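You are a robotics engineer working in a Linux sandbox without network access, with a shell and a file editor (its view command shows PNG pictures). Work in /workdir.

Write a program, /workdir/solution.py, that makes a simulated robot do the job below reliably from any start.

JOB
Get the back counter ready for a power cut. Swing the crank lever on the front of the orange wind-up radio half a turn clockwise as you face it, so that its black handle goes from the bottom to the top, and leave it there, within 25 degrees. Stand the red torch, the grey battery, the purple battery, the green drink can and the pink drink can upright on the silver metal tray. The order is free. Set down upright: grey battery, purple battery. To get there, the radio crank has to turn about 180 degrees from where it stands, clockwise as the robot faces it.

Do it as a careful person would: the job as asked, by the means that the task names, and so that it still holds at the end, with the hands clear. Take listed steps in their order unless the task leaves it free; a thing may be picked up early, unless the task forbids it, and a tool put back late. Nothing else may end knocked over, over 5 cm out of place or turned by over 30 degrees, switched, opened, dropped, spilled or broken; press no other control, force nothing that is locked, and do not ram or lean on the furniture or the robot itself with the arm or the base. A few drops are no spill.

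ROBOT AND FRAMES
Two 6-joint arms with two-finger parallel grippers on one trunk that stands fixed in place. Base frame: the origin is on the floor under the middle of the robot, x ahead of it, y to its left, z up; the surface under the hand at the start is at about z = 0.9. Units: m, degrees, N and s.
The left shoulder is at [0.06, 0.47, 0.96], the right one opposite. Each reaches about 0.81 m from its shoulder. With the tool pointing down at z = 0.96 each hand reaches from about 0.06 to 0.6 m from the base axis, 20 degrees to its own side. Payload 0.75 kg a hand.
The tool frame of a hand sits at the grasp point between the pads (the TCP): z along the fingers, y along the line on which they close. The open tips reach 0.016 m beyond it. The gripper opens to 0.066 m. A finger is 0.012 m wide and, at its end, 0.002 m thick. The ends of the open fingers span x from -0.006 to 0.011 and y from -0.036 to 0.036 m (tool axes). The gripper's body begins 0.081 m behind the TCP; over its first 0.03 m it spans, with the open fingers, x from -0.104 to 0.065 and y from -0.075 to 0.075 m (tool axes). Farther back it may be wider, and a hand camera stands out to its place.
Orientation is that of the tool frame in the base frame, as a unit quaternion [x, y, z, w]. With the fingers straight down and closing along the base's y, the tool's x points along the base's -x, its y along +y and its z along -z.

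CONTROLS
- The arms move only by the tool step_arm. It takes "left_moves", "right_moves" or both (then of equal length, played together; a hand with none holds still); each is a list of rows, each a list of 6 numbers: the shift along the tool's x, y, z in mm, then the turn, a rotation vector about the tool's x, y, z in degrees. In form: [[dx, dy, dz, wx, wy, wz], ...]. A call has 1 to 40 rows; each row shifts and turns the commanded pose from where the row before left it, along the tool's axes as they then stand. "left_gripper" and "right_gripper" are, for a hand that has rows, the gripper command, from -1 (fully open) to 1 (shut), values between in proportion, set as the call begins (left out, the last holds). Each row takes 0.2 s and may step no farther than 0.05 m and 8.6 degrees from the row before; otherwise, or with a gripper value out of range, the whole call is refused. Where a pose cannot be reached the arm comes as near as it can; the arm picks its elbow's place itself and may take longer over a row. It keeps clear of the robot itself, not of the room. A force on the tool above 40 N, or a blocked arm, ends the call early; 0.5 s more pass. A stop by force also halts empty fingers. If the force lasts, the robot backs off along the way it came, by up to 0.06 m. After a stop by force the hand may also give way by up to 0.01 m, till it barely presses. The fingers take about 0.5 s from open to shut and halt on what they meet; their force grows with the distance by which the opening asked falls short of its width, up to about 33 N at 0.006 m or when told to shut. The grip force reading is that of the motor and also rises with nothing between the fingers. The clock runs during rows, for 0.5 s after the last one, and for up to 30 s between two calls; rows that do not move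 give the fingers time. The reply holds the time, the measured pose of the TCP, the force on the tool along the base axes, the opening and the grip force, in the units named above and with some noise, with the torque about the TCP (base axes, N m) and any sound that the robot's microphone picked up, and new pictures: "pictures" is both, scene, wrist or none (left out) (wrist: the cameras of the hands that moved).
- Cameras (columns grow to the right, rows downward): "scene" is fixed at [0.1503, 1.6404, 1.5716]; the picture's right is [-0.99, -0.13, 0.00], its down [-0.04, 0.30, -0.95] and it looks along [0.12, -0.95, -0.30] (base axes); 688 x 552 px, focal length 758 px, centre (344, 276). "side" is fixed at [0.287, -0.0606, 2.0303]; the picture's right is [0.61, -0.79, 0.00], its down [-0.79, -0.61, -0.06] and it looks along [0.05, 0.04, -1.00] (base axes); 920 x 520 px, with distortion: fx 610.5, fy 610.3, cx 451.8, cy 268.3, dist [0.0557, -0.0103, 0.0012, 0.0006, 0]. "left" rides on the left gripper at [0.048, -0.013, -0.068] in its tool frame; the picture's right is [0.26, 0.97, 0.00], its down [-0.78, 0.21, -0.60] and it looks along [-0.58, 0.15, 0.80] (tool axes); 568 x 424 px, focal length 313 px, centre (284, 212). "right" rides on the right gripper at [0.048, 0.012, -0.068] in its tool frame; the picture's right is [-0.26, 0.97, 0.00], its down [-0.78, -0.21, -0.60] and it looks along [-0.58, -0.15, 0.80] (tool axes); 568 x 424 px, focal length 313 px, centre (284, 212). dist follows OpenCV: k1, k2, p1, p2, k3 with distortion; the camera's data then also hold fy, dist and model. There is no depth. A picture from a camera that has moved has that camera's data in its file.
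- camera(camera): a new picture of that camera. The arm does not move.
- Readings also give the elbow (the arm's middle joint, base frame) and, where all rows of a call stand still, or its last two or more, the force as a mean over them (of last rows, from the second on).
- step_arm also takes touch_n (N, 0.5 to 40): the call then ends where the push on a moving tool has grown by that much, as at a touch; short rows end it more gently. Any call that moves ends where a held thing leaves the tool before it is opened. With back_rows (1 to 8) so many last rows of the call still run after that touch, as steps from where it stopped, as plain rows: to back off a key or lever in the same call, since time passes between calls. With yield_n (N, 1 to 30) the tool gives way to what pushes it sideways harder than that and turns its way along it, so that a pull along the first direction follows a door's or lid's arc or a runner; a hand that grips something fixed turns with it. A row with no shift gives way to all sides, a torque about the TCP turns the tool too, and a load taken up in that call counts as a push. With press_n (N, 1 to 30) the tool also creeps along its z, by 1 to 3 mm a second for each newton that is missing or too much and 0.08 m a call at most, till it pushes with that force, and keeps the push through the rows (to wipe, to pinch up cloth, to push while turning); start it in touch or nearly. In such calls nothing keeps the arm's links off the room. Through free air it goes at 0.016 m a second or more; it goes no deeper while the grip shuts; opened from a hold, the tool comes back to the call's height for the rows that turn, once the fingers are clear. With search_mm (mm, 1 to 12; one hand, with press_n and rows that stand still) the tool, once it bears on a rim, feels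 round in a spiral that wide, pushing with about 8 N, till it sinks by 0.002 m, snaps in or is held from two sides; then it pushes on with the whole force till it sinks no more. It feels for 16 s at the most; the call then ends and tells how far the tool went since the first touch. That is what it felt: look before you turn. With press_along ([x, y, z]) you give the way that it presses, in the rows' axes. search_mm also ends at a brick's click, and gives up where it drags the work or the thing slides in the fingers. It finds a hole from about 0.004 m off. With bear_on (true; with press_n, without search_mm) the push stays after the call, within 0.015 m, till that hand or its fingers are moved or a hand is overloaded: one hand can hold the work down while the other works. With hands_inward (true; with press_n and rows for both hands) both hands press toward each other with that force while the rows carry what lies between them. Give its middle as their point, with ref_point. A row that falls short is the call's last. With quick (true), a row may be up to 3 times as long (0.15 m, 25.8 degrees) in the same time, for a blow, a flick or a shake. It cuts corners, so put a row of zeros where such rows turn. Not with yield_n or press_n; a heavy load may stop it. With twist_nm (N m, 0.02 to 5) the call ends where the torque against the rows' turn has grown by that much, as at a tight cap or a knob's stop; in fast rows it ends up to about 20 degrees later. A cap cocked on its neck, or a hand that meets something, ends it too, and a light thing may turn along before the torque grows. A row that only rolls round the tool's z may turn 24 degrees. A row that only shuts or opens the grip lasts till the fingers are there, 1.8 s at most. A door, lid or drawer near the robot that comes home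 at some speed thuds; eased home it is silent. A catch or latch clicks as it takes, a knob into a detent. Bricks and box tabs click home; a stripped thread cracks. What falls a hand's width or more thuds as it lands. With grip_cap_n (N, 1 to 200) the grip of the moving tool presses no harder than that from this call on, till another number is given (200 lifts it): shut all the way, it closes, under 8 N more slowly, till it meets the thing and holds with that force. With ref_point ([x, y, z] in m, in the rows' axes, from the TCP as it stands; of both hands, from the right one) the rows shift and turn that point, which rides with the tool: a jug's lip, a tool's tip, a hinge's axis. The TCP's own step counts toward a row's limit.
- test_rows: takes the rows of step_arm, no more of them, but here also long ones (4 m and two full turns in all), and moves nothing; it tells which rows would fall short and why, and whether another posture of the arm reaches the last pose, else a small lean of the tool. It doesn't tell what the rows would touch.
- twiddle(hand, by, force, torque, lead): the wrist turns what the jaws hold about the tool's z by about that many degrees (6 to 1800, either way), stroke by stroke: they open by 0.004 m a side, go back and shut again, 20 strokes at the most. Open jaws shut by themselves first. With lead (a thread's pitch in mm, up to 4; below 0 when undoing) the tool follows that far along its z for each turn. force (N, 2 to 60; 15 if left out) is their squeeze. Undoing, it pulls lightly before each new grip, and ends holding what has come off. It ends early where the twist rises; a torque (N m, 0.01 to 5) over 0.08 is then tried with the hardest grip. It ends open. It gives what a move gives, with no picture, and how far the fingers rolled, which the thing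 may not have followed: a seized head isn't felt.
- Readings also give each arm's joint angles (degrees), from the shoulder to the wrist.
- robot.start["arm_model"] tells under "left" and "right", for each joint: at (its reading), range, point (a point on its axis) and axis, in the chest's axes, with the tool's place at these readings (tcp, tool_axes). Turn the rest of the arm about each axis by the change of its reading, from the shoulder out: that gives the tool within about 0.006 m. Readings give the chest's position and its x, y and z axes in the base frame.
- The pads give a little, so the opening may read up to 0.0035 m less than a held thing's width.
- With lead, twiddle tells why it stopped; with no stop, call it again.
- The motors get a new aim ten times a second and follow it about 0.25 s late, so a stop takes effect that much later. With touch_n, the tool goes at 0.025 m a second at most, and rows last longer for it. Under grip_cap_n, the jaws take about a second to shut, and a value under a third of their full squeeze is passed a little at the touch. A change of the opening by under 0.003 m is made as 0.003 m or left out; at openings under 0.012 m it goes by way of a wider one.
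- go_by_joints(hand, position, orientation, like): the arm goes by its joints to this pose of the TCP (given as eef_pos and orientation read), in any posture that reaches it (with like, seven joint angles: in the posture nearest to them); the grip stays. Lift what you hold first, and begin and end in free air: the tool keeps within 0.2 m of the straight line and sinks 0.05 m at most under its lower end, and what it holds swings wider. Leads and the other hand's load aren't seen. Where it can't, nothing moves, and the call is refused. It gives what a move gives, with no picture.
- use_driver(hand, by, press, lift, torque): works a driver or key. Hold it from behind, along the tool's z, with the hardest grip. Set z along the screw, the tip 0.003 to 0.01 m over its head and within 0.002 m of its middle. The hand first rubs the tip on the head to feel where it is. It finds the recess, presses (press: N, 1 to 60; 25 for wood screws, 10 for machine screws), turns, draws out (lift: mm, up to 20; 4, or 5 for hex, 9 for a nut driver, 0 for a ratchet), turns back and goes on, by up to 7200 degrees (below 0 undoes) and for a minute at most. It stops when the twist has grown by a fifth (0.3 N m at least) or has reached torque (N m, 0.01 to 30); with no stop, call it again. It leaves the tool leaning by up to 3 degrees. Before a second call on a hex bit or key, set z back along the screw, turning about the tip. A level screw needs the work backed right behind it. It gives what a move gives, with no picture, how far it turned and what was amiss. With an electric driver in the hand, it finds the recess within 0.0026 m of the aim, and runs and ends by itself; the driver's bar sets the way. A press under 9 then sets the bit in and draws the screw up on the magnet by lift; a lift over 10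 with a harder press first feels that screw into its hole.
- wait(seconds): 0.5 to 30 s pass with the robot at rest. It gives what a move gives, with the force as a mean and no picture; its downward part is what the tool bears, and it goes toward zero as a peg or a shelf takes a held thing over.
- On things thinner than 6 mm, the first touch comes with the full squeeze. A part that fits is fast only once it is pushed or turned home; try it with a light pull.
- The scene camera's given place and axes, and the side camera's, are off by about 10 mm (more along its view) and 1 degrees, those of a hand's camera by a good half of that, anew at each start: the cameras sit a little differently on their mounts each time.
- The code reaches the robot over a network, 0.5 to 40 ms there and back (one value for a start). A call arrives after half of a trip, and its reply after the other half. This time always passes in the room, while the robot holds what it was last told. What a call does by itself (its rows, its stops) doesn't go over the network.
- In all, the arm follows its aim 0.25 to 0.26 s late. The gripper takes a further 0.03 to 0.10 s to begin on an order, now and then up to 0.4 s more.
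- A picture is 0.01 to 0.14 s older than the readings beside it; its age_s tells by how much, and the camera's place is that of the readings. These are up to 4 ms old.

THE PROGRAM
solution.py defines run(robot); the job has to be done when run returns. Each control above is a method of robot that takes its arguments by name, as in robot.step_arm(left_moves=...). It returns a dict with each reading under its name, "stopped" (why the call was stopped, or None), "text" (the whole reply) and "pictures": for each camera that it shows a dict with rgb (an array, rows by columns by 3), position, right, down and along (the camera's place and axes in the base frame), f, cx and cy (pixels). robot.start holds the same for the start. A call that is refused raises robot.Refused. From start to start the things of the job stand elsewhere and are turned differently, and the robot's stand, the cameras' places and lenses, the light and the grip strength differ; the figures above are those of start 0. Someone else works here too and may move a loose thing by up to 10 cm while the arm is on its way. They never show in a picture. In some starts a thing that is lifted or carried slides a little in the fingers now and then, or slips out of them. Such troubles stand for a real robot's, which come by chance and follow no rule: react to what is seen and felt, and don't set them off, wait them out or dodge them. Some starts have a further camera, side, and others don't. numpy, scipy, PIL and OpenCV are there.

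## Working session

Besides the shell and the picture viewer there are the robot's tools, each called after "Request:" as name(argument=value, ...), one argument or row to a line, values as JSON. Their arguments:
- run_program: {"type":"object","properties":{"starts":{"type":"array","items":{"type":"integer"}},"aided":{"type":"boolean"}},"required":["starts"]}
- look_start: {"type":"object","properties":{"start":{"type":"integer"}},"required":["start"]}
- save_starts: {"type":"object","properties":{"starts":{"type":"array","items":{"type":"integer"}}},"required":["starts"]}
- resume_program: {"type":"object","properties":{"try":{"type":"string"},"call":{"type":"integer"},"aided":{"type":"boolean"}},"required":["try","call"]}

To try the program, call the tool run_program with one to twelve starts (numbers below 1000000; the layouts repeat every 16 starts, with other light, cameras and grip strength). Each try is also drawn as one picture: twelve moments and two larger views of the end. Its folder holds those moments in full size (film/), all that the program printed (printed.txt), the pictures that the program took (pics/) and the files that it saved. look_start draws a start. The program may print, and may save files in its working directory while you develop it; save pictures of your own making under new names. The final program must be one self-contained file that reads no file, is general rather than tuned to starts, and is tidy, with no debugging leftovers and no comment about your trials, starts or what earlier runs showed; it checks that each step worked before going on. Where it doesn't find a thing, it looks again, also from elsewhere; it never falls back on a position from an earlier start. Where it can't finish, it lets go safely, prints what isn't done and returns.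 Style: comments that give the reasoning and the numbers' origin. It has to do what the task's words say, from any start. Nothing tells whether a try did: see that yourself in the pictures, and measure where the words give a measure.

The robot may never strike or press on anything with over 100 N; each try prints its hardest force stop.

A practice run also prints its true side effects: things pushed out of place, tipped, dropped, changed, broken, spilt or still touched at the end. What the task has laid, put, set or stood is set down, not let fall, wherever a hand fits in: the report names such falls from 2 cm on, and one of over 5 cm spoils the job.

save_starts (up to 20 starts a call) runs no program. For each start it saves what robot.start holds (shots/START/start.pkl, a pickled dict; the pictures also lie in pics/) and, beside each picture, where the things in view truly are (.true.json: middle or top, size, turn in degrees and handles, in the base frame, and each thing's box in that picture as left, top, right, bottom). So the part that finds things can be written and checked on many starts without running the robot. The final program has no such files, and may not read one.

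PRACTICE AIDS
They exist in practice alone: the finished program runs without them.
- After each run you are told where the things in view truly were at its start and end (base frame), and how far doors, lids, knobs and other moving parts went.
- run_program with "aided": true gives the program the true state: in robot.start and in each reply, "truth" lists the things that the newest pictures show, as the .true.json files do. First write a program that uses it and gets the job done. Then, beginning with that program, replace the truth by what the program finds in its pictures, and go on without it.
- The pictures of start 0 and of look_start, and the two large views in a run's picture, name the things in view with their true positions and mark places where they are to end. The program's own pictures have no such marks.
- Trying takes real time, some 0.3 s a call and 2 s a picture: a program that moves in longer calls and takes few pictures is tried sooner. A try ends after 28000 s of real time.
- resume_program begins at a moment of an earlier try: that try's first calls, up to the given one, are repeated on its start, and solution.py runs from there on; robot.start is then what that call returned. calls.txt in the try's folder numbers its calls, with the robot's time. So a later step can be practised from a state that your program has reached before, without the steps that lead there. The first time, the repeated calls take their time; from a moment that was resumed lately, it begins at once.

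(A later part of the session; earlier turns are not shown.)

```bash
cd /workdir && ls -la src src_v11 tools exp && wc -l src/* && diff -r src src_v11
```

```text
exp:
total 56
drwxr-xr-x  2 agent agent 4096 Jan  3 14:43 .
drwxr-xr-x 23 agent agent 4096 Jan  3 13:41 ..
-rw-r--r--  1 agent agent  989 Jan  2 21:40 c1.py
-rw-r--r--  1 agent agent 1303 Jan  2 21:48 c2.py
-rw-r--r--  1 agent agent 1468 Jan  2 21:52 c3.py
-rw-r--r--  1 agent agent  411 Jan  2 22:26 crank.py
-rw-r--r--  1 agent agent 1424 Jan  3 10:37 drop.py
-rw-r--r--  1 agent agent 1595 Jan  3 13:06 ends.py
-rw-r--r--  1 agent agent 2424 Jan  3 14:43 endviews.py
-rw-r--r--  1 agent agent 1047 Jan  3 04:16 hand.py
-rw-r--r--  1 agent agent 1517 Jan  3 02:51 lay.py
-rw-r--r--  1 agent agent  376 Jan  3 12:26 res1002.py
-rw-r--r--  1 agent agent  884 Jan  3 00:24 tilt.py
-rw-r--r--  1 agent agent 1053 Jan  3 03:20 tip.py

src:
total 136
drwxr-xr-x  2 agent agent  4096 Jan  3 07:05 .
drwxr-xr-x 23 agent agent  4096 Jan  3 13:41 ..
-rw-r--r--  1 agent agent   781 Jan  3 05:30 00_head.py
-rw-r--r--  1 agent agent  4068 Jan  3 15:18 10_geom.py
-rw-r--r--  1 agent agent 10085 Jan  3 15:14 20_view.py
-rw-r--r--  1 agent agent 16326 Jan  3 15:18 30_solids.py
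-rw-r--r--  1 agent agent  9015 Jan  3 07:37 40_fixtures.py
-rw-r--r--  1 agent agent  8094 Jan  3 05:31 50_reach.py
-rw-r--r--  1 agent agent  9809 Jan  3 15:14 60_scene.py
-rw-r--r--  1 agent agent 18023 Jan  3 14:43 70_plan.py
-rw-r--r--  1 agent agent  9355 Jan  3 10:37 80_arm.py
-rw-r--r--  1 agent agent 24715 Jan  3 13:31 90_job.py

src_v11:
total 136
drwxr-xr-x  2 agent agent  4096 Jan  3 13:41 .
drwxr-xr-x 23 agent agent  4096 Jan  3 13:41 ..
-rw-r--r--  1 agent agent   781 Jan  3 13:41 00_head.py
-rw-r--r--  1 agent agent  3938 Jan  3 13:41 10_geom.py
-rw-r--r--  1 agent agent  9808 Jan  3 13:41 20_view.py
-rw-r--r--  1 agent agent 15098 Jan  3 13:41 30_solids.py
-rw-r--r--  1 agent agent  9015 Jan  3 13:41 40_fixtures.py
-rw-r--r--  1 agent agent  8094 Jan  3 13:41 50_reach.py
-rw-r--r--  1 agent agent  9541 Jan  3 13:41 60_scene.py
-rw-r--r--  1 agent agent 17168 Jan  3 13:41 70_plan.py
-rw-r--r--  1 agent agent  9355 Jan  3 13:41 80_arm.py
-rw-r--r--  1 agent agent 24715 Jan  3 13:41 90_job.py

tools:
total 60
drwxr-xr-x  2 agent agent 4096 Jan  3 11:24 .
drwxr-xr-x 23 agent agent 4096 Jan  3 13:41 ..
-rwxr-xr-x  1 agent agent  190 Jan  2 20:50 build.sh
-rwxr-xr-x  1 agent agent  198 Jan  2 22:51 cr.sh
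-rw-r--r--  1 agent agent  670 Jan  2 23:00 cr2.py
-rw-r--r--  1 agent agent 1125 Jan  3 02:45 drops.py
-rw-r--r--  1 agent agent  317 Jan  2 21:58 ed.py
-rw-r--r--  1 agent agent  607 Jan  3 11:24 ends.py
-rwxr-xr-x  1 agent agent  199 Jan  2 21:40 exp.sh
-rw-r--r--  1 agent agent  852 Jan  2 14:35 mont.py
-rw-r--r--  1 agent agent  447 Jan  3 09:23 pm.py
-rw-r--r--  1 agent agent  442 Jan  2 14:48 show.py
-rw-r--r--  1 agent agent  894 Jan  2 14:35 truth.py
-rw-r--r--  1 agent agent  515 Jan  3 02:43 truthlog.py
-rwxr-xr-x  1 agent agent  323 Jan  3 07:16 watch.sh
    13 src/00_head.py
   109 src/10_geom.py
   181 src/20_view.py
   287 src/30_solids.py
   156 src/40_fixtures.py
   151 src/50_reach.py
   177 src/60_scene.py
   305 src/70_plan.py
   168 src/80_arm.py
   482 src/90_job.py
  2029 total
diff -r src/10_geom.py src_v11/10_geom.py
7d6
< from scipy.signal import detrend
16d14
< CAMERA = np.array([0.048, 0.0, -0.068])     # about where a hand's camera sits in its tool frame
diff -r src/20_view.py src_v11/20_view.py
18,19c18
<     bare metal and grey (0.05, 0.05), pink can (0.65, 0.15; 0.27, -0.14 where it mirrors the ceiling).
<     Under any cast, the grey cell's two ratios add up to about 0.09 less than the tray's and the wall's."""
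---
>     bare metal and grey (0.05, 0.05), pink can (0.65, 0.15; 0.27, -0.14 where it mirrors the ceiling)."""
23d21
<     warmth = rg + gb - np.average(rg + gb, weights=grey + 1e-6)
26d23
<         "cool grey": grey * ramp(warmth, -0.04, -0.08) * ramp(light, 5.56, 5.48),     # glare has no colour
diff -r src/30_solids.py src_v11/30_solids.py
94c94
<     "grey battery": [("cool grey", 0.006, 0.052, 0.7), ("grey", 0.006, 0.052, 0.2)],
---
>     "grey battery": [("grey", 0.006, 0.052, 0.8)],
102c102
< PROOF = {("grey battery", False): (0.72, 0.44), ("grey battery", True): (0.8, 0.46), ("red torch", True): (0.84, 0.5)}
---
> PROOF = {("grey battery", False): (0.72, 0.44), ("grey battery", True): (0.92, 0.5), ("red torch", True): (0.84, 0.5)}
257,258c257,258
<     """Where the picture suggests the thing lying, within a roll of its last place. From afar, the two
<     ends of a can or a cell look alike; the first guess is that its top fell away from where it stood."""
---
>     """Where the picture suggests the thing lying, within a roll of its last place. The two ends of a
>     can or a cell look much alike, but what topples ends with its top away from where it stood."""
268,287d267
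< 
< 
< def top_mark(sighting):
<     """How plainly a close sighting's top bears the mark that a foot lacks: above 0 if it does, below 0
<     if not. A cell has a nub, which makes the light vary over the middle of its face (by 0.02 where that
<     is plain). A can has a ring round its neck, tinted like its label (0.35 or more; a foot has 0.1)."""
<     view, solid = sighting.view, LOOKS[sighting.name][0]
<     frame, (light, rg, gb) = solid.frame(view.eye, sighting.foot, sighting.axis)[0], log_colours(view.rgb, 0.9)
< 
<     def pixels(radius, around, z):
<         local = np.stack(np.broadcast_arrays(radius * np.cos(around), radius * np.sin(around), z), -1)
<         return view.index(view.project(sighting.foot + local @ frame))
< 
<     if solid is CELL:
<         mark = detrend(light[pixels(*np.mgrid[-0.007:0.007:29j, 0:np.pi:0.1], solid.height)], 0).std() / 0.035
<     else:
<         z, around = np.mgrid[0.119:0.135:0.0005, -0.9:0.9:0.03]
<         tint = np.median(abs(rg - gb)[pixels(np.interp(z, *solid.profile[1::-1]), around, z)], 1)
<         mark = (tint - np.maximum(np.minimum.accumulate(tint), np.minimum.accumulate(tint[::-1])[::-1])).max() / 0.18
<     return np.log(np.clip(mark, 1 / 3, 3))
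diff -r src/60_scene.py src_v11/60_scene.py
101,102c101
<         Only a thing that has gone missing is looked for lying down. Its colours there may as well be
<         those of one that stands, so the outline decides."""
---
>         Only a thing that has gone missing is looked for lying down."""
105c104
<             thing = self.things.get(name)
---
>             seeds, thing = standing_seeds(view, name), self.things.get(name)
109,112c108,109
<                 for place, axis in lying_seeds(view, name, thing):
<                     both = fit_thing(view, name, place, axis), fit_thing(view, name, place)
<                     rated.append((0.0, max(both, key=lambda sighting: sighting.edges)))
<             rated += [(0.0, fit_thing(view, name, *seed)) for seed in standing_seeds(view, name)]
---
>                 seeds += lying_seeds(view, name, thing)
>             rated += [(0.0, fit_thing(view, name, *seed)) for seed in seeds]
diff -r src/70_plan.py src_v11/70_plan.py
46,59d45
< def end_lookouts(scene, thing):
<     """(hand, pose) for a close look at each end of a lying thing that a hand can get to face."""
<     for way in (1, -1):
<         end, found = middle_of(thing.solid, thing.place, thing.axis) + way * thing.axis * thing.solid.height / 2, []
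<         for hand in HANDS:
<             swing, lean, back = np.reshape(np.meshgrid(WIDE_SWINGS, [10, 20, 30], [0.08, 0.12, 0.17]), (3, -1))
<             poses = backed(make_poses(end, heading(end - SHOULDER[hand]) + swing, lean), back[:, None])
<             facing = unit(poses[:, :3] + tool_axes(poses) @ CAMERA - end) @ thing.axis * way
<             cost = Sweep(hand, poses, hand_balls(hand, OPEN)).cost(scene.obstacles(thing.name)) + 2 * back - facing
<             found.append((cost.min(), hand, poses[cost.argmin()]))
<         if min(found)[0] < 0:
<             yield min(found)[1:]
< 
< 
```

```bash
cd /workdir && cat tools/build.sh tools/exp.sh tools/ed.py; cat exp/endviews.py; cat exp/drop.py
```

```text
#!/bin/bash
cd /workdir
if [ "$1" = final ]; then cat src/[0-9]*.py > solution.py; else cat src/[0-9]*.py dev/hook.py > solution.py; fi
python -m py_compile solution.py && wc -l solution.py
#!/bin/bash
# exp.sh FILE : sources + hook + an experiment that defines _run(robot)
cd /workdir; cat src/[0-9]*.py dev/hook.py exp/$1.py > solution.py; python -m py_compile solution.py && echo built
def sub(path,old,new,cnt=1):
    path='/workdir/'+path; s=open(path).read(); assert old in s,(path,old[:70]); open(path,'w').write(s.replace(old,new,cnt))
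def between(path,a,b,new):
    path='/workdir/'+path; s=open(path).read(); i=s.index(a); j=s.index(b,i+1) if b else len(s); open(path,'w').write(s[:i]+new+s[j:])

def _run(robot):
    seed=int(abs(robot.start['left_eef_pos'][0]*1e4)+abs(robot.start['right_eef_pos'][1]*1e4))
    rng=np.random.default_rng(seed); job=Job(robot); job.survey(); s=job.scene; DATA=[]
    br=Job.bring; last={}
    def bring(j,arm,load,put):
        for _ in range(30):
            goal=load.grasp+rng.uniform(.1,1)*(put-load.grasp)
            if Sweep(arm.hand,shifted(goal,.02*UP),np.r_[hand_balls(arm.hand,OPEN),load.balls()]).cost(s.obstacles(load.thing.name))<.4: break
        else: goal=put
        br(j,arm,load,goal); keep=load.where(arm); a=37
        u=rng.random(); change=np.array([0,0,-.006,0,0,a*1.3*rng.choice([-1,1])]) if u<.55 or arm.pose[4]<33 else np.array([0,0,-.006,0,-a-5,0])
        arm.follow(arm.pose+change,.06); keep.place=at_height(arm.tcp+arm.axes@(load.middle-load.axis*load.thing.solid.height/2),TOP)
        arm.weight=0; arm.fingers(OPEN); load.where=lambda arm:keep; dbg('TIPPED',keep.name,keep.place,arm.axes@load.axis); last['axis']=arm.axes@load.axis
        raise Setback('dropped by the test')
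    Job.bring=bring
    todo=[n for n in LOOKS if n!='red torch']
    def keep(view,name,kind):
        t=s.things[name]; g=s.see_things([view]).get(name)
        DATA.append(dict(name=name,kind=kind,i=len(_LOG),pic=view.picture,pose=(view.tcp,view.tool),hand=view.bias.hand,bias=dict(view.bias.__dict__),place=t.place,axis=t.axis,error=t.error,tipped=last['axis'],seen=g and (g.foot,g.axis,g.score)))
        dbg('ENDVIEW',name,kind,bool(g))
    def views(name):
        if not lies(s.things[name].axis): return
        for hand,pose in list(end_lookouts(s,s.things[name])):
            keep(job.look_from(hand,pose),name,'best')
            for _ in range(2):
                for _ in range(20):
                    end=backed(pose,-(pose[2]-TOP-s.things[name].solid.radius)/np.cos(np.radians(pose[4])))
                    p=backed(make_poses(end[:3],pose[3]+rng.uniform(-45,45),rng.uniform(8,30)),rng.uniform(.08,.18))
                    if Sweep(hand,p,hand_balls(hand,OPEN)).cost(s.obstacles(name))<.3:
                        keep(job.look_from(hand,p),name,'other'); break
    try:
        while todo:
            step=plan(s,todo,todo)[0]; job.attempt(step.name,job.do_step,step,todo); todo.remove(step.name)
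            if job.attempt(step.name,job.look_for,step.name): job.attempt(step.name,views,step.name)
    finally: pickle.dump(DATA,open('ends.pkl','wb'))

_real=_run
def _run(robot):
    seed=int(abs(robot.start['left_eef_pos'][0]*1e4)+abs(robot.start['right_eef_pos'][1]*1e4))+SALT
    rng=np.random.default_rng(seed); todo=set(TIP(rng)); dbg('TIP',todo)
    br=Job.bring; ops=Job.open_steps
    Job.open_steps=lambda s:[n for n in ops(s) if n!=CRANK]
    def bring(s,arm,load,put):
        if load.thing.name not in todo: return br(s,arm,load,put)
        todo.remove(load.thing.name)
        for _ in range(30):
            goal=load.grasp+rng.uniform(.1,1)*(put-load.grasp)
            if Sweep(arm.hand,shifted(goal,.02*UP),np.r_[hand_balls(arm.hand,OPEN),load.balls()]).cost(s.scene.obstacles(load.thing.name))<.4: break
        else: goal=put
        br(s,arm,load,goal); keep=load.where(arm); a=22 if load.thing.solid is TORCH else 35
        u=rng.random(); change=np.array([0,0,-.006,0,0,a*1.3*rng.choice([-1,1])]) if u<.55 or arm.pose[4]<33 else np.array([0,0,-.006,0,-a,0])
        arm.follow(arm.pose+change,.06); keep.place=at_height(arm.tcp+arm.axes@(load.middle-load.axis*load.thing.solid.height/2),TOP)
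        arm.weight=0; arm.fingers(OPEN); load.where=lambda arm:keep; dbg('TIPPED',keep.name,keep.place,arm.axes@load.axis)
        raise Setback('dropped by the test')
    Job.bring=bring
    _real(robot)
SALT=0
TIP=lambda rng:[['grey battery','purple battery'][rng.integers(2)],['red torch','red torch','red torch','green can','pink can'][rng.integers(5)]]
```

```bash
cd /workdir && cat src/90_job.py
```

```text
# ---------------------------------------------------------------- the job

KNOB_FORCE = 9          # the pads have to twist on the crank's handle; a hard grip triples the effort
SURVEY_HEIGHT = 1.27    # as high as the wrist can still look down from
SAFE_HEIGHT = 1.09      # the fingertips clear the torch, which is the tallest thing
ATTEMPTS = 6            # setbacks after which a step is given up


def perch(hand, bearing):
    """High and drawn in, out of the other arm's way, with the camera toward a bearing."""
    return from_polar(hand, [0.2, bearing, SURVEY_HEIGHT, 0, 12, 0])


def viewpoint(hand, point, back, height, lean):
    """So far short of a point, or as near to that as the arm gets without stretching."""
    span, wrist = point - SHOULDER[hand], -WRIST_TO_TCP * tool_axes(np.array([0, 0, 0, 0, lean, 0]))[:, 2]
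    farthest = np.sqrt(0.575 ** 2 - (height + wrist[2] - SHOULDER[hand][2]) ** 2) - wrist[0]
    return from_polar(hand, [np.clip(np.hypot(*span[:2]) - back, 0.19, farthest), heading(span), height, 0, lean, 0])


class Load:
    """A thing in the fingers, in the tool's frame."""

    def __init__(self, arm, thing, grip, grasp):
        self.thing, self.grip, self.grasp, self.axis = thing, grip, grasp, thing.axis @ arm.axes
        self.middle = self.axis * (thing.solid.height / 2 - grip.height)
        self.floor = arm.tcp[2] - self.depth(arm.axes)      # the counter's height as this hand reads it
        self.marks = self.skin(arm.look())

    def depth(self, axes):
        """How far under the TCP its lowest point is."""
        solid, steep = self.thing.solid, np.clip(axes[2] @ self.axis, -1, 1)
        return max(end * steep * solid.height / 2 + np.sqrt(1 - steep ** 2) * radius
                   for end, radius in ((1, solid.sides[0, 0]), (-1, solid.radius))) - axes[2] @ self.middle

    def balls(self):
        solid = self.thing.solid
        along = np.linspace(-0.5, 0.5, 5)[:, None] * (solid.height - solid.radius)
        return np.c_[self.middle + along * self.axis, np.full(5, solid.radius)]

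    def skin(self, view):
        """The side that faces the camera, unrolled at a millimetre a row from 0.04 under its foot:
        how sharply the brightness changes along it, and NaN where it is out of sight."""
        solid, axes = self.thing.solid, turn(view.tilt) @ view.tool
        foot = view.tcp + axes @ (self.middle - self.axis * solid.height / 2)
        frame, away, _ = solid.frame(view.eye, foot, axes @ self.axis)
        z, around = np.mgrid[-0.04:solid.height + 0.005:0.001, -0.7:0.7:0.05]
        local = np.dstack([solid.radius * np.cos(around), solid.radius * np.sin(around), z])
        pixels = view.index(view.project(foot + local @ frame))
        slope = np.diff(cv2.GaussianBlur(log_colours(view.rgb, 1.5)[0][pixels], (0, 0), 1), axis=0)
        in_sight = view.free[pixels] & (away * np.cos(around) > solid.radius)
        return np.where(in_sight[1:], np.sqrt(abs(slope)), np.nan)

    def sight(self, view):
        """Take in how far it has slid toward its foot since the last picture: the shift at which the
        marks on its side match best. A shift that leaves less of them to compare counts for less, and
        one that would take its top out of the pads isn't tried."""
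        now, matches = self.skin(view), np.zeros(40)
        room = self.thing.solid.height / 2 + self.middle @ self.axis + 0.008
        for shift in range(min(int(1000 * room), 40)):
            before, after = self.marks[40:], now[40 - shift:len(now) - shift]
            both = np.isfinite(before + after)
            if both.sum() > 300:
                matches[shift] = np.corrcoef(before[both], after[both])[0, 1] * np.sqrt(both.mean())
        if (slid := np.nan_to_num(matches).argmax()) > 3:
            print(f"The {self.thing.name} has slid {slid} mm in the fingers.")
            self.middle = self.middle - 0.001 * slid * self.axis
        self.marks = self.skin(view)

    def held(self, arm):
        return arm.width > 0.6 * self.grip.width

    def where(self, arm):
        """The thing as it is if it is let go now."""
        axis = arm.axes @ self.axis
        place = at_height(arm.tcp + arm.axes @ self.middle, TOP)
        return Thing(self.thing.name, place, 0.008, axis if lies(axis) else UP)


class Job:
    def __init__(self, robot):
        self.arms = {hand: Arm(robot, hand) for hand in HANDS}
        self.scene, self.setbacks = Scene(), Counter()
        self.push = 2.0     # what the crank takes, as far as is known

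    # ---- getting about and looking

    def travel(self, arm, goal):
        arm.follow(find_route(arm.hand, arm.pose, goal, hand_balls(arm.hand, arm.width), self.scene.obstacles()))
        arm.learn_droop()

    def park(self, arm):
        goal = perch(arm.hand, heading(at_height(self.scene.tray, TOP) - SHOULDER[arm.hand]))
        if np.linalg.norm(goal[:3] - arm.pose[:3]) > 0.03:
            self.travel(arm, goal)

    def other(self, hand):
        return self.arms[HANDS[hand == HANDS[0]]]

    def choose(self, hand):
        """The arm that is to work, with the other one out of its way."""
        self.park(self.other(hand))
        return self.arms[hand]

    def look_from(self, hand, pose):
        arm = self.choose(hand)
        self.travel(arm, pose)
        return arm.look()

    def withdraw(self, arm):
        """After a setback: open, draw back a little and go straight up, above all that stands."""
        for attempt in range(3):
            try:
                if arm.tcp[2] < SAFE_HEIGHT - 0.01:
                    arm.weight = 0.0
                    arm.fingers(OPEN)
                    if arm.tcp[0] > self.scene.pivot[0] - 0.11 or attempt:
                        arm.follow(shifted(backed(arm.pose, 0.04), 0.015 * UP), 0.05)
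                    arm.rise(SAFE_HEIGHT)
                break
            except Setback as why:
                print("While drawing back:", why)
        arm.unflip(perch(arm.hand, heading(arm.tcp - SHOULDER[arm.hand])))

    def sweep_views(self, arm, bearings):
        """Pictures from high up, where nothing can be hit, the first from where the hand is."""
        shots = [(arm.picture, (arm.tcp, arm.axes))]
        for bearing in bearings:
            ends = to_polar(arm.hand, np.array([arm.pose, perch(arm.hand, INWARD[arm.hand] * bearing)]))
            arm.follow(from_polar(arm.hand, np.linspace(*ends, 9)), pictures="wrist")
            shots.append((arm.picture, (arm.tcp, arm.axes)))
        shots = [(picture, pose) for picture, pose in shots if picture]
        if not shots:
            raise Setback(f"the {arm.hand} camera gives no picture")
        quality, mount = fit_mount(arm.hand, [picture for picture, _ in shots], shots[-1][1])
        if quality > 0.3:
            arm.bias.mount = mount
        return [View(picture, pose, OPEN, arm.bias) for picture, pose in shots]

    def survey(self):
        """Find the radio, the tray and the things; from other bearings if the first don't show them."""
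        scene, views = self.scene, []
        for bearings in ((50, 25, 0), (60, 37, 12)):
            fresh = [view for arm in self.arms.values() for view in self.sweep_views(arm, bearings)]
            views += fresh
            radios = [RadioSighting(view) for view in fresh]
            radio = max(radios, key=lambda sighting: sighting.score)
            if radio.score < 0.42:
                continue
            scene.pivot, scene.pivot_error, scene.angle = radio.place, radio.error, radio.angle
            for sighting in radios:
                if sighting.score > 0.5 and level_distance(sighting.place, radio.place) < 0.06:
                    sighting.view.bias.learn(sighting.view, sighting.tilt)
            scene.see_things([view.align() for view in views])
            score, tray = fit_box([view.align() for view in views], "tray")
            if score > 0.5:
                scene.tray = tray
                for name in ("basket", "cash box"):
                    score, pose = fit_box(views, name)
                    if score > 0.2:
                        scene.boxes[name] = pose
                return self.view_tray(first=True)
        raise Setback("the radio or the tray isn't in sight")

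    def view_tray(self, first=False):
        """Both hands look at the tray from close above; their errors partly cancel. Later looks
        are hindered by what stands on it, so they only count if it has clearly been moved."""
        scene = self.scene
        views = [self.look_from(hand, viewpoint(hand, at_height(scene.tray, TOP), 0.12, 1.18, 8)) for hand in HANDS]
        seen = scene.see_things(views)
        pose, moved = scene.find_tray(views)
        if first or moved:
            scene.tray = pose
        return seen

    def viewpoints(self, name):
        """Where to look for a thing, in sets that are weighed together, as one view may have it hidden
        and show a look-alike: both hands round its last place, then each over its half of the counter."""
        if name in self.scene.things:
            place = self.scene.things[name].place
            yield [(hand, viewpoint(hand, place, back, height, lean))
                   for hand in sorted(HANDS, key=lambda hand: -level_distance(place, SHOULDER[hand]))
                   for back, height, lean in ((0.05, 1.18, 0), (0.12, 1.13, 20))]
        for hand in HANDS:
            yield [(hand, from_polar(hand, [radius, INWARD[hand] * bearing, 1.18, 0, 10, 0]))
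                   for radius, bearing in ((0.22, 55), (0.4, 45), (0.4, 20), (0.22, 20), (0.22, -20), (0.4, -10))]

    def look_for(self, name):
        for poses in self.viewpoints(name):
            if name in self.scene.see_things([self.look_from(hand, pose) for hand, pose in poses]):
                return
        self.setbacks[name] += ATTEMPTS // 2 - 1        # a second search is all that is worth it
        raise Setback(f"the {name} is nowhere in sight")

    def preview(self, name, hand):
        """A look from a safe height at what a step is about, and at what stands round it."""
        scene = self.scene
        point, back, lean = (scene.pivot, 0.22, 30) if name == CRANK else (scene.things[name].place, 0.12, 20)
        view = self.look_from(hand, viewpoint(hand, point, back, 1.12, lean))
        seen = scene.see_things([view])
        scene.see_boxes(view)
        if not (scene.see_radio(view) if name == CRANK else name in seen):
            raise Setback(f"the {name} doesn't show where it was")

    # ---- the crank

    def swing_crank(self, step):
        """Stroke by stroke, with a close look before and after each."""
        scene, arm = self.scene, self.choose(step.hand)
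        arm.fingers(KNOB_OPENING)
        for _ in range(9):
            stroke, believed = next(strokes(scene, arm.hand)), scene.angle
            hold = stroke.pose(stroke.handles[0, 0], believed)
            scene.failed[CRANK].append(hold)        # till it has worked
            sighting = scene.see_radio(self.look_from(arm.hand, crank_lookout(hold)))
            if not sighting:
                raise Setback("the crank isn't in sight")
            if CRANK in self.open_steps() and abs(scene.angle - believed) < 15:
                self.take_handle(arm, stroke, sighting)
                try:
                    self.wind(arm, stroke)
                finally:
                    self.leave_handle(arm)
            elif CRANK not in self.open_steps():
                return
            scene.failed[CRANK].pop()
        raise Setback("the crank doesn't get to the top")

    def take_handle(self, arm, stroke, sighting):
        """Come in slowly along the fingers. The readings' error changes as the wrist rolls, so the
        handle is sighted once more with the wrist as it will hold it."""
        angle, handle = sighting.angle, sighting.handle
        arm.follow(shifted(backed(stroke.pose(handle, angle), 0.06), 0.008 * UP))
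        again = RadioSighting(arm.look(), sighting.place)
        if again.score > 0.35 and np.linalg.norm(again.handle - handle) < 0.02:
            handle = again.handle
        hold = stroke.pose(handle, angle)
        near = backed(hold, 0.035)
        arm.follow(near, 0.06)
        arm.settle(near[:3], [0.003, 0.003, 0.003])
        arm.shift(hold[:3] - arm.tcp, 0.03)
        arm.settle(hold[:3], [0.003, 0.0025, 0.0025])
        arm.fingers(0, 7, grip_cap_n=KNOB_FORCE)
        if not 0.016 < arm.width < 0.032:
            self.leave_handle(arm)
            raise Setback("the crank's handle isn't in the fingers")

    def leave_handle(self, arm):
        """Stop pushing, open and draw back."""
        arm.relax()
        arm.fingers(KNOB_OPENING)
        arm.follow([shifted(arm.pose, 0.004 * UP), shifted(backed(arm.pose, 0.06), 0.01 * UP)], 0.07)

    def wind(self, arm, stroke):
        """Lead the handle round to the end of a stroke. Each command lies a few degrees ahead of
        it, and beyond that by as much as the arm gives way to the push. That push grows while the
        crank stays behind and drops when it runs ahead. Where the hand strays from the handle's
        circle, the pads are sliding, and it is pushed back."""
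        scene, goal = self.scene, stroke.angles[-1]
        handle = arm.tcp + KNOB_HOLD * arm.axes[:, 2]
        centre, way = handle - CRANK_RADIUS * crank_arm(scene.angle), np.sign(goal - scene.angle)
        stalls, astray = 0, 0.0
        while way * (goal - scene.angle) > 2 and stalls < 14:
            before, aim = scene.angle, scene.angle + 8 * way
            arm.push(stroke.pose(handle + CRANK_RADIUS * (crank_arm(aim) - crank_arm(before)), aim),
                     self.push * crank_arm(aim + 90 * way) - np.clip(800 * astray, -6, 6) * crank_arm(aim),
                     grip_cap_n=max(KNOB_FORCE, 4 + self.push / 2))
            handle = arm.tcp + KNOB_HOLD * arm.axes[:, 2]
            _, y, z = handle - centre
            astray = np.hypot(y, z) - CRANK_RADIUS
            if abs(astray) > 0.013 or arm.width < 0.016:
                raise Setback("the crank's handle slipped out")
            scene.angle = (np.degrees(np.arctan2(y, -z)) + 90) % 360 - 90
            stalls += way * (scene.angle - before) < 2
            # A degree of the crank is 0.9 mm, for which the arm pushes with about 0.3 N.
            self.push = np.clip(self.push + 0.3 * way * (aim - scene.angle), 0, 30)
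        self.push = max(self.push - 2, 0)

    # ---- the five things

    def move_thing(self, step):
        """Take a thing to its spot. If it can't be put there, it goes back to where it was."""
        if step.cost > 8:       # the hand would be 0.017 deep in something
            raise Setback(f"there is no safe way to take the {step.name}")
        scene, arm = self.scene, self.choose(step.hand)
        arm.fingers(step.grip.opening)
        scene.failed[step.name].append(step.take)       # till it has worked
        poses = self.hover(arm, scene.things[step.name], step.grip, step.take)
        load = poses and self.pick(arm, scene.things[step.name], step.grip, *poses)
        scene.failed[step.name].pop()
        if not load:
            return
        put = step.put
        if not lies(tool_axes(put) @ load.axis):
            put = arm.squared(put + [0, 0, 0, 0, np.degrees(np.arccos(-load.axis[2])) - put[4], 0], UP)
        try:
            arrived = self.bring(arm, load, put) and not self.tray_has_moved(self.other(arm.hand))
            if not arrived:
                self.bring(arm, load, load.grasp)
            self.set_down(arm, load)
        finally:
            scene.things[step.name] = load.where(arm)
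        self.let_go(arm, load)
        scene.fetches[step.name] += lies(scene.things[step.name].axis)
        if not arrived:
            self.view_tray()
            raise Setback(f"the {step.name} had to be put back")

    def hover(self, arm, thing, grip, take):
        """Sight the thing from close behind and go to straight above it. Gives the aim that brings
        the hand to the grasp, and that grasp; or None if the plan no longer fits how it stands.

        Someone may move it meanwhile, so it is looked at once more from above. Little of it shows
        there; in doubt, the hand goes back for a better look, which then has to be clear."""
        for _ in range(2):
            view = self.look_from(arm.hand, lookout_for(take, thing))
            sighting = self.scene.see_things([view]).get(thing.name)
            if not sighting:
                raise Setback(f"the {thing.name} doesn't show where it was")
            if level_distance(sighting.place, thing.place) > 0.02 or sighting.axis @ thing.axis < 0.97:
                return None
            axis = self.scene.things[thing.name].axis
            grasp = arm.squared(np.r_[hold_point(sighting.foot, sighting.axis, grip), take[3:]], axis)
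            over = above(grasp, thing.top() + sighting.rise)
            arm.follow(over, 0.08)
            arm.settle(over[:3], [0.003, 0.0012, 0.008])
            check = fit_thing(arm.look(), thing.name, sighting.place, axis, 0.004)
            if check.score > min(0.65, 1.6 * check.seen) and level_distance(check.place, sighting.place) < 0.012:
                break
        else:
            if not sighting.clear:
                raise Setback(f"the {thing.name} doesn't show under the hand")
        return shifted(arm.pose, (grasp[2] - over[2]) * UP), grasp

    def pick(self, arm, thing, grip, aim, grasp):
        """Come straight down round the thing and close on it. Beside one that lies, a fingertip may
        well meet the counter or the tray first; the width that the fingers close to then decides."""
        arm.follow(aim, 0.04)
        if arm.tcp[2] - grasp[2] > (0.02 if lies(thing.axis) else 0.012):
            raise Setback(f"a finger came down on the {thing.name}")
        arm.settle(grasp[:3], [0.004, 0.003, 0.003])
        arm.fingers(0, 7, grip_cap_n=grip.force)
        if abs(arm.width - grip.width + 0.001) > 0.006:
            raise Setback(f"the {thing.name} isn't in the fingers")
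        arm.weight = grip.weight
        return Load(arm, thing, grip, grasp)

    def bring(self, arm, load, put):
        """Carry the load to over a spot, at a second try if the arm is stopped. Gives whether it is there."""
        for _ in range(2):
            try:
                self.carry(arm, load, put)
                return True
            except Setback as why:
                if not load.held(arm):
                    raise
                print(f"While carrying the {load.thing.name}:", why)
        return False

    def tray_has_moved(self, arm):
        """The idle hand looks on from afar. That is rough, so it raises the alarm only once."""
        moved = not self.setbacks["tray"] and self.scene.find_tray([arm.look()])[1]
        self.setbacks["tray"] += moved
        return moved

    def lift(self, arm, load):
        """To the height for carrying, and higher if a picture shows that the load has slid."""
        arm.rise(load.floor + load.depth(arm.axes) + CARRY_HEIGHT)
        load.sight(arm.look())
        if not load.held(arm):
            raise Setback(f"the {load.thing.name} has slipped out")
        arm.rise(load.floor + load.depth(arm.axes) + CARRY_HEIGHT)

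    def carry(self, arm, load, put):
        """Slowly, and no higher than the tray's rim asks for, so that a slip does little harm. A load
        that has slid would catch on that rim, so the hand stops short of it for another look."""
        scene = self.scene
        for short_of_rim in (True, False):
            self.lift(arm, load)
            goal = np.r_[put[:2], load.floor + load.depth(tool_axes(put)) + CARRY_HEIGHT, put[3:]]
            balls, obstacles = np.r_[hand_balls(arm.hand, arm.width), load.balls()], scene.obstacles(load.thing.name)
            route = find_route(arm.hand, np.r_[arm.tcp, arm.pose[3:]], goal, balls, obstacles, scene.edge())
            if short_of_rim:
                gaps = level_gap(scene.tray_outline(), *route.T[:2]) - load.thing.solid.radius
                route = route[np.minimum.accumulate(gaps) > 0.02]
            arm.follow(route, 0.06)
        arm.settle(goal[:3], [0.006, 0.006, 1.0])
        load.sight(arm.look())

    def set_down(self, arm, load):
        """Lower it till the hand no longer follows: then it rests on what is under it. The joints
        can also stick for a step or two, so a halt well above the tray has to last longer. The aim
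        never gets more than 0.025 under the hand, which presses with some 12 N."""
        floor = load.floor + load.depth(arm.axes)
        try:
            arm.shift(min(floor + 0.018 - arm.tcp[2], -0.005) * UP, 0.04, rest=1)
            heights = [np.inf] * 4 + [arm.tcp[2]]
            while (heights[-3 if arm.tcp[2] < floor + 0.009 else -5] - arm.tcp[2] > 0.003
                   and floor - 0.045 < arm.tcp[2] < arm.pose[2] + 0.025):
                arm.shift(-0.004 * UP, 0.03, rest=1)
                heights.append(arm.tcp[2])
        except Setback:
            if arm.tcp[2] > floor + 0.012 or not load.held(arm):
                raise

    def let_go(self, arm, load):
        """Open, leave straight up and see that the thing stays as it was put."""
        thing, put = self.scene.things[load.thing.name], np.r_[arm.tcp, arm.pose[3:]]
        top = thing.top() + arm.tcp[2] - load.depth(arm.axes) - TOP
        arm.weight = 0.0
        arm.fingers(load.grip.opening)
        arm.rise(above(put, top)[2])
        arm.follow(shifted(lookout_for(put, thing), (top - thing.top() + SAG) * UP), 0.08)
        if thing.name not in self.scene.see_things([arm.look()]):
            raise Setback(f"the {thing.name} doesn't show where it was put")

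    # ---- the whole

    def open_steps(self):
        """The crank counts as done within half of the 25 degrees that are allowed."""
        things = [name for name in LOOKS if not self.scene.on_tray(name)]
        return things if abs(self.scene.angle - 180) <= 12 else [CRANK, *things]

    def attempt(self, name, action, *arguments):
        """Do a part of a step. After a setback the hands get clear and its thing is looked for anew."""
        try:
            action(*arguments)
            return True
        except Setback as why:
            print(f"Setback ({name}):", why)
            self.setbacks[name] += 1
            if name in self.scene.things:
                self.scene.things[name].lost, self.scene.things[name].error = True, 0.03
            for arm in self.arms.values():
                self.withdraw(arm)
            return False

    def do_step(self, step, todo):
        self.preview(step.name, step.hand)
        if step.name in self.open_steps():
            step = plan(self.scene, todo, [step.name])[0]
            (self.swing_crank if step.name == CRANK else self.move_thing)(step)

    def confirm(self):
        """Look at everything again, since a later step may have upset an earlier one."""
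        scene, seen = self.scene, self.view_tray()
        self.preview(CRANK, min(HANDS, key=lambda hand: level_distance(scene.pivot, SHOULDER[hand])))
        for name in LOOKS:
            if scene.on_tray(name) and name not in seen:
                scene.things[name].lost = True

    def work(self):
        """Step by step till a last look finds nothing left that is worth trying."""
        scene, confirmed = self.scene, False
        for _ in range(40):
            todo = [name for name in self.open_steps() if self.setbacks[name] < ATTEMPTS]
            missing = [name for name in todo if name != CRANK and scene.missing(name)]
            if missing:
                self.attempt(missing[0], self.look_for, missing[0])
            elif todo:
                # A step that keeps failing waits for the others, which may make room for it.
                fewest = min(self.setbacks[name] // 2 for name in todo)
                step = plan(scene, todo, [name for name in todo if self.setbacks[name] // 2 == fewest])[0]
                self.attempt(step.name, self.do_step, step, todo)
                confirmed = False
            elif confirmed or self.setbacks["last look"] > 1:
                break
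            else:
                confirmed = self.attempt("last look", self.confirm)


def run(robot):
    job = Job(robot)
    if not any(job.attempt("first look", job.survey) for _ in range(2)):
        print("Nothing is done: the radio and the tray weren't found.")
        return
    job.work()
    for arm in job.arms.values():
        job.attempt("leaving", job.park, arm)
    left = job.open_steps()
    print("Not done: " + ", ".join(left) if left else "Done: the crank is at the top and the things are on the tray.")
```

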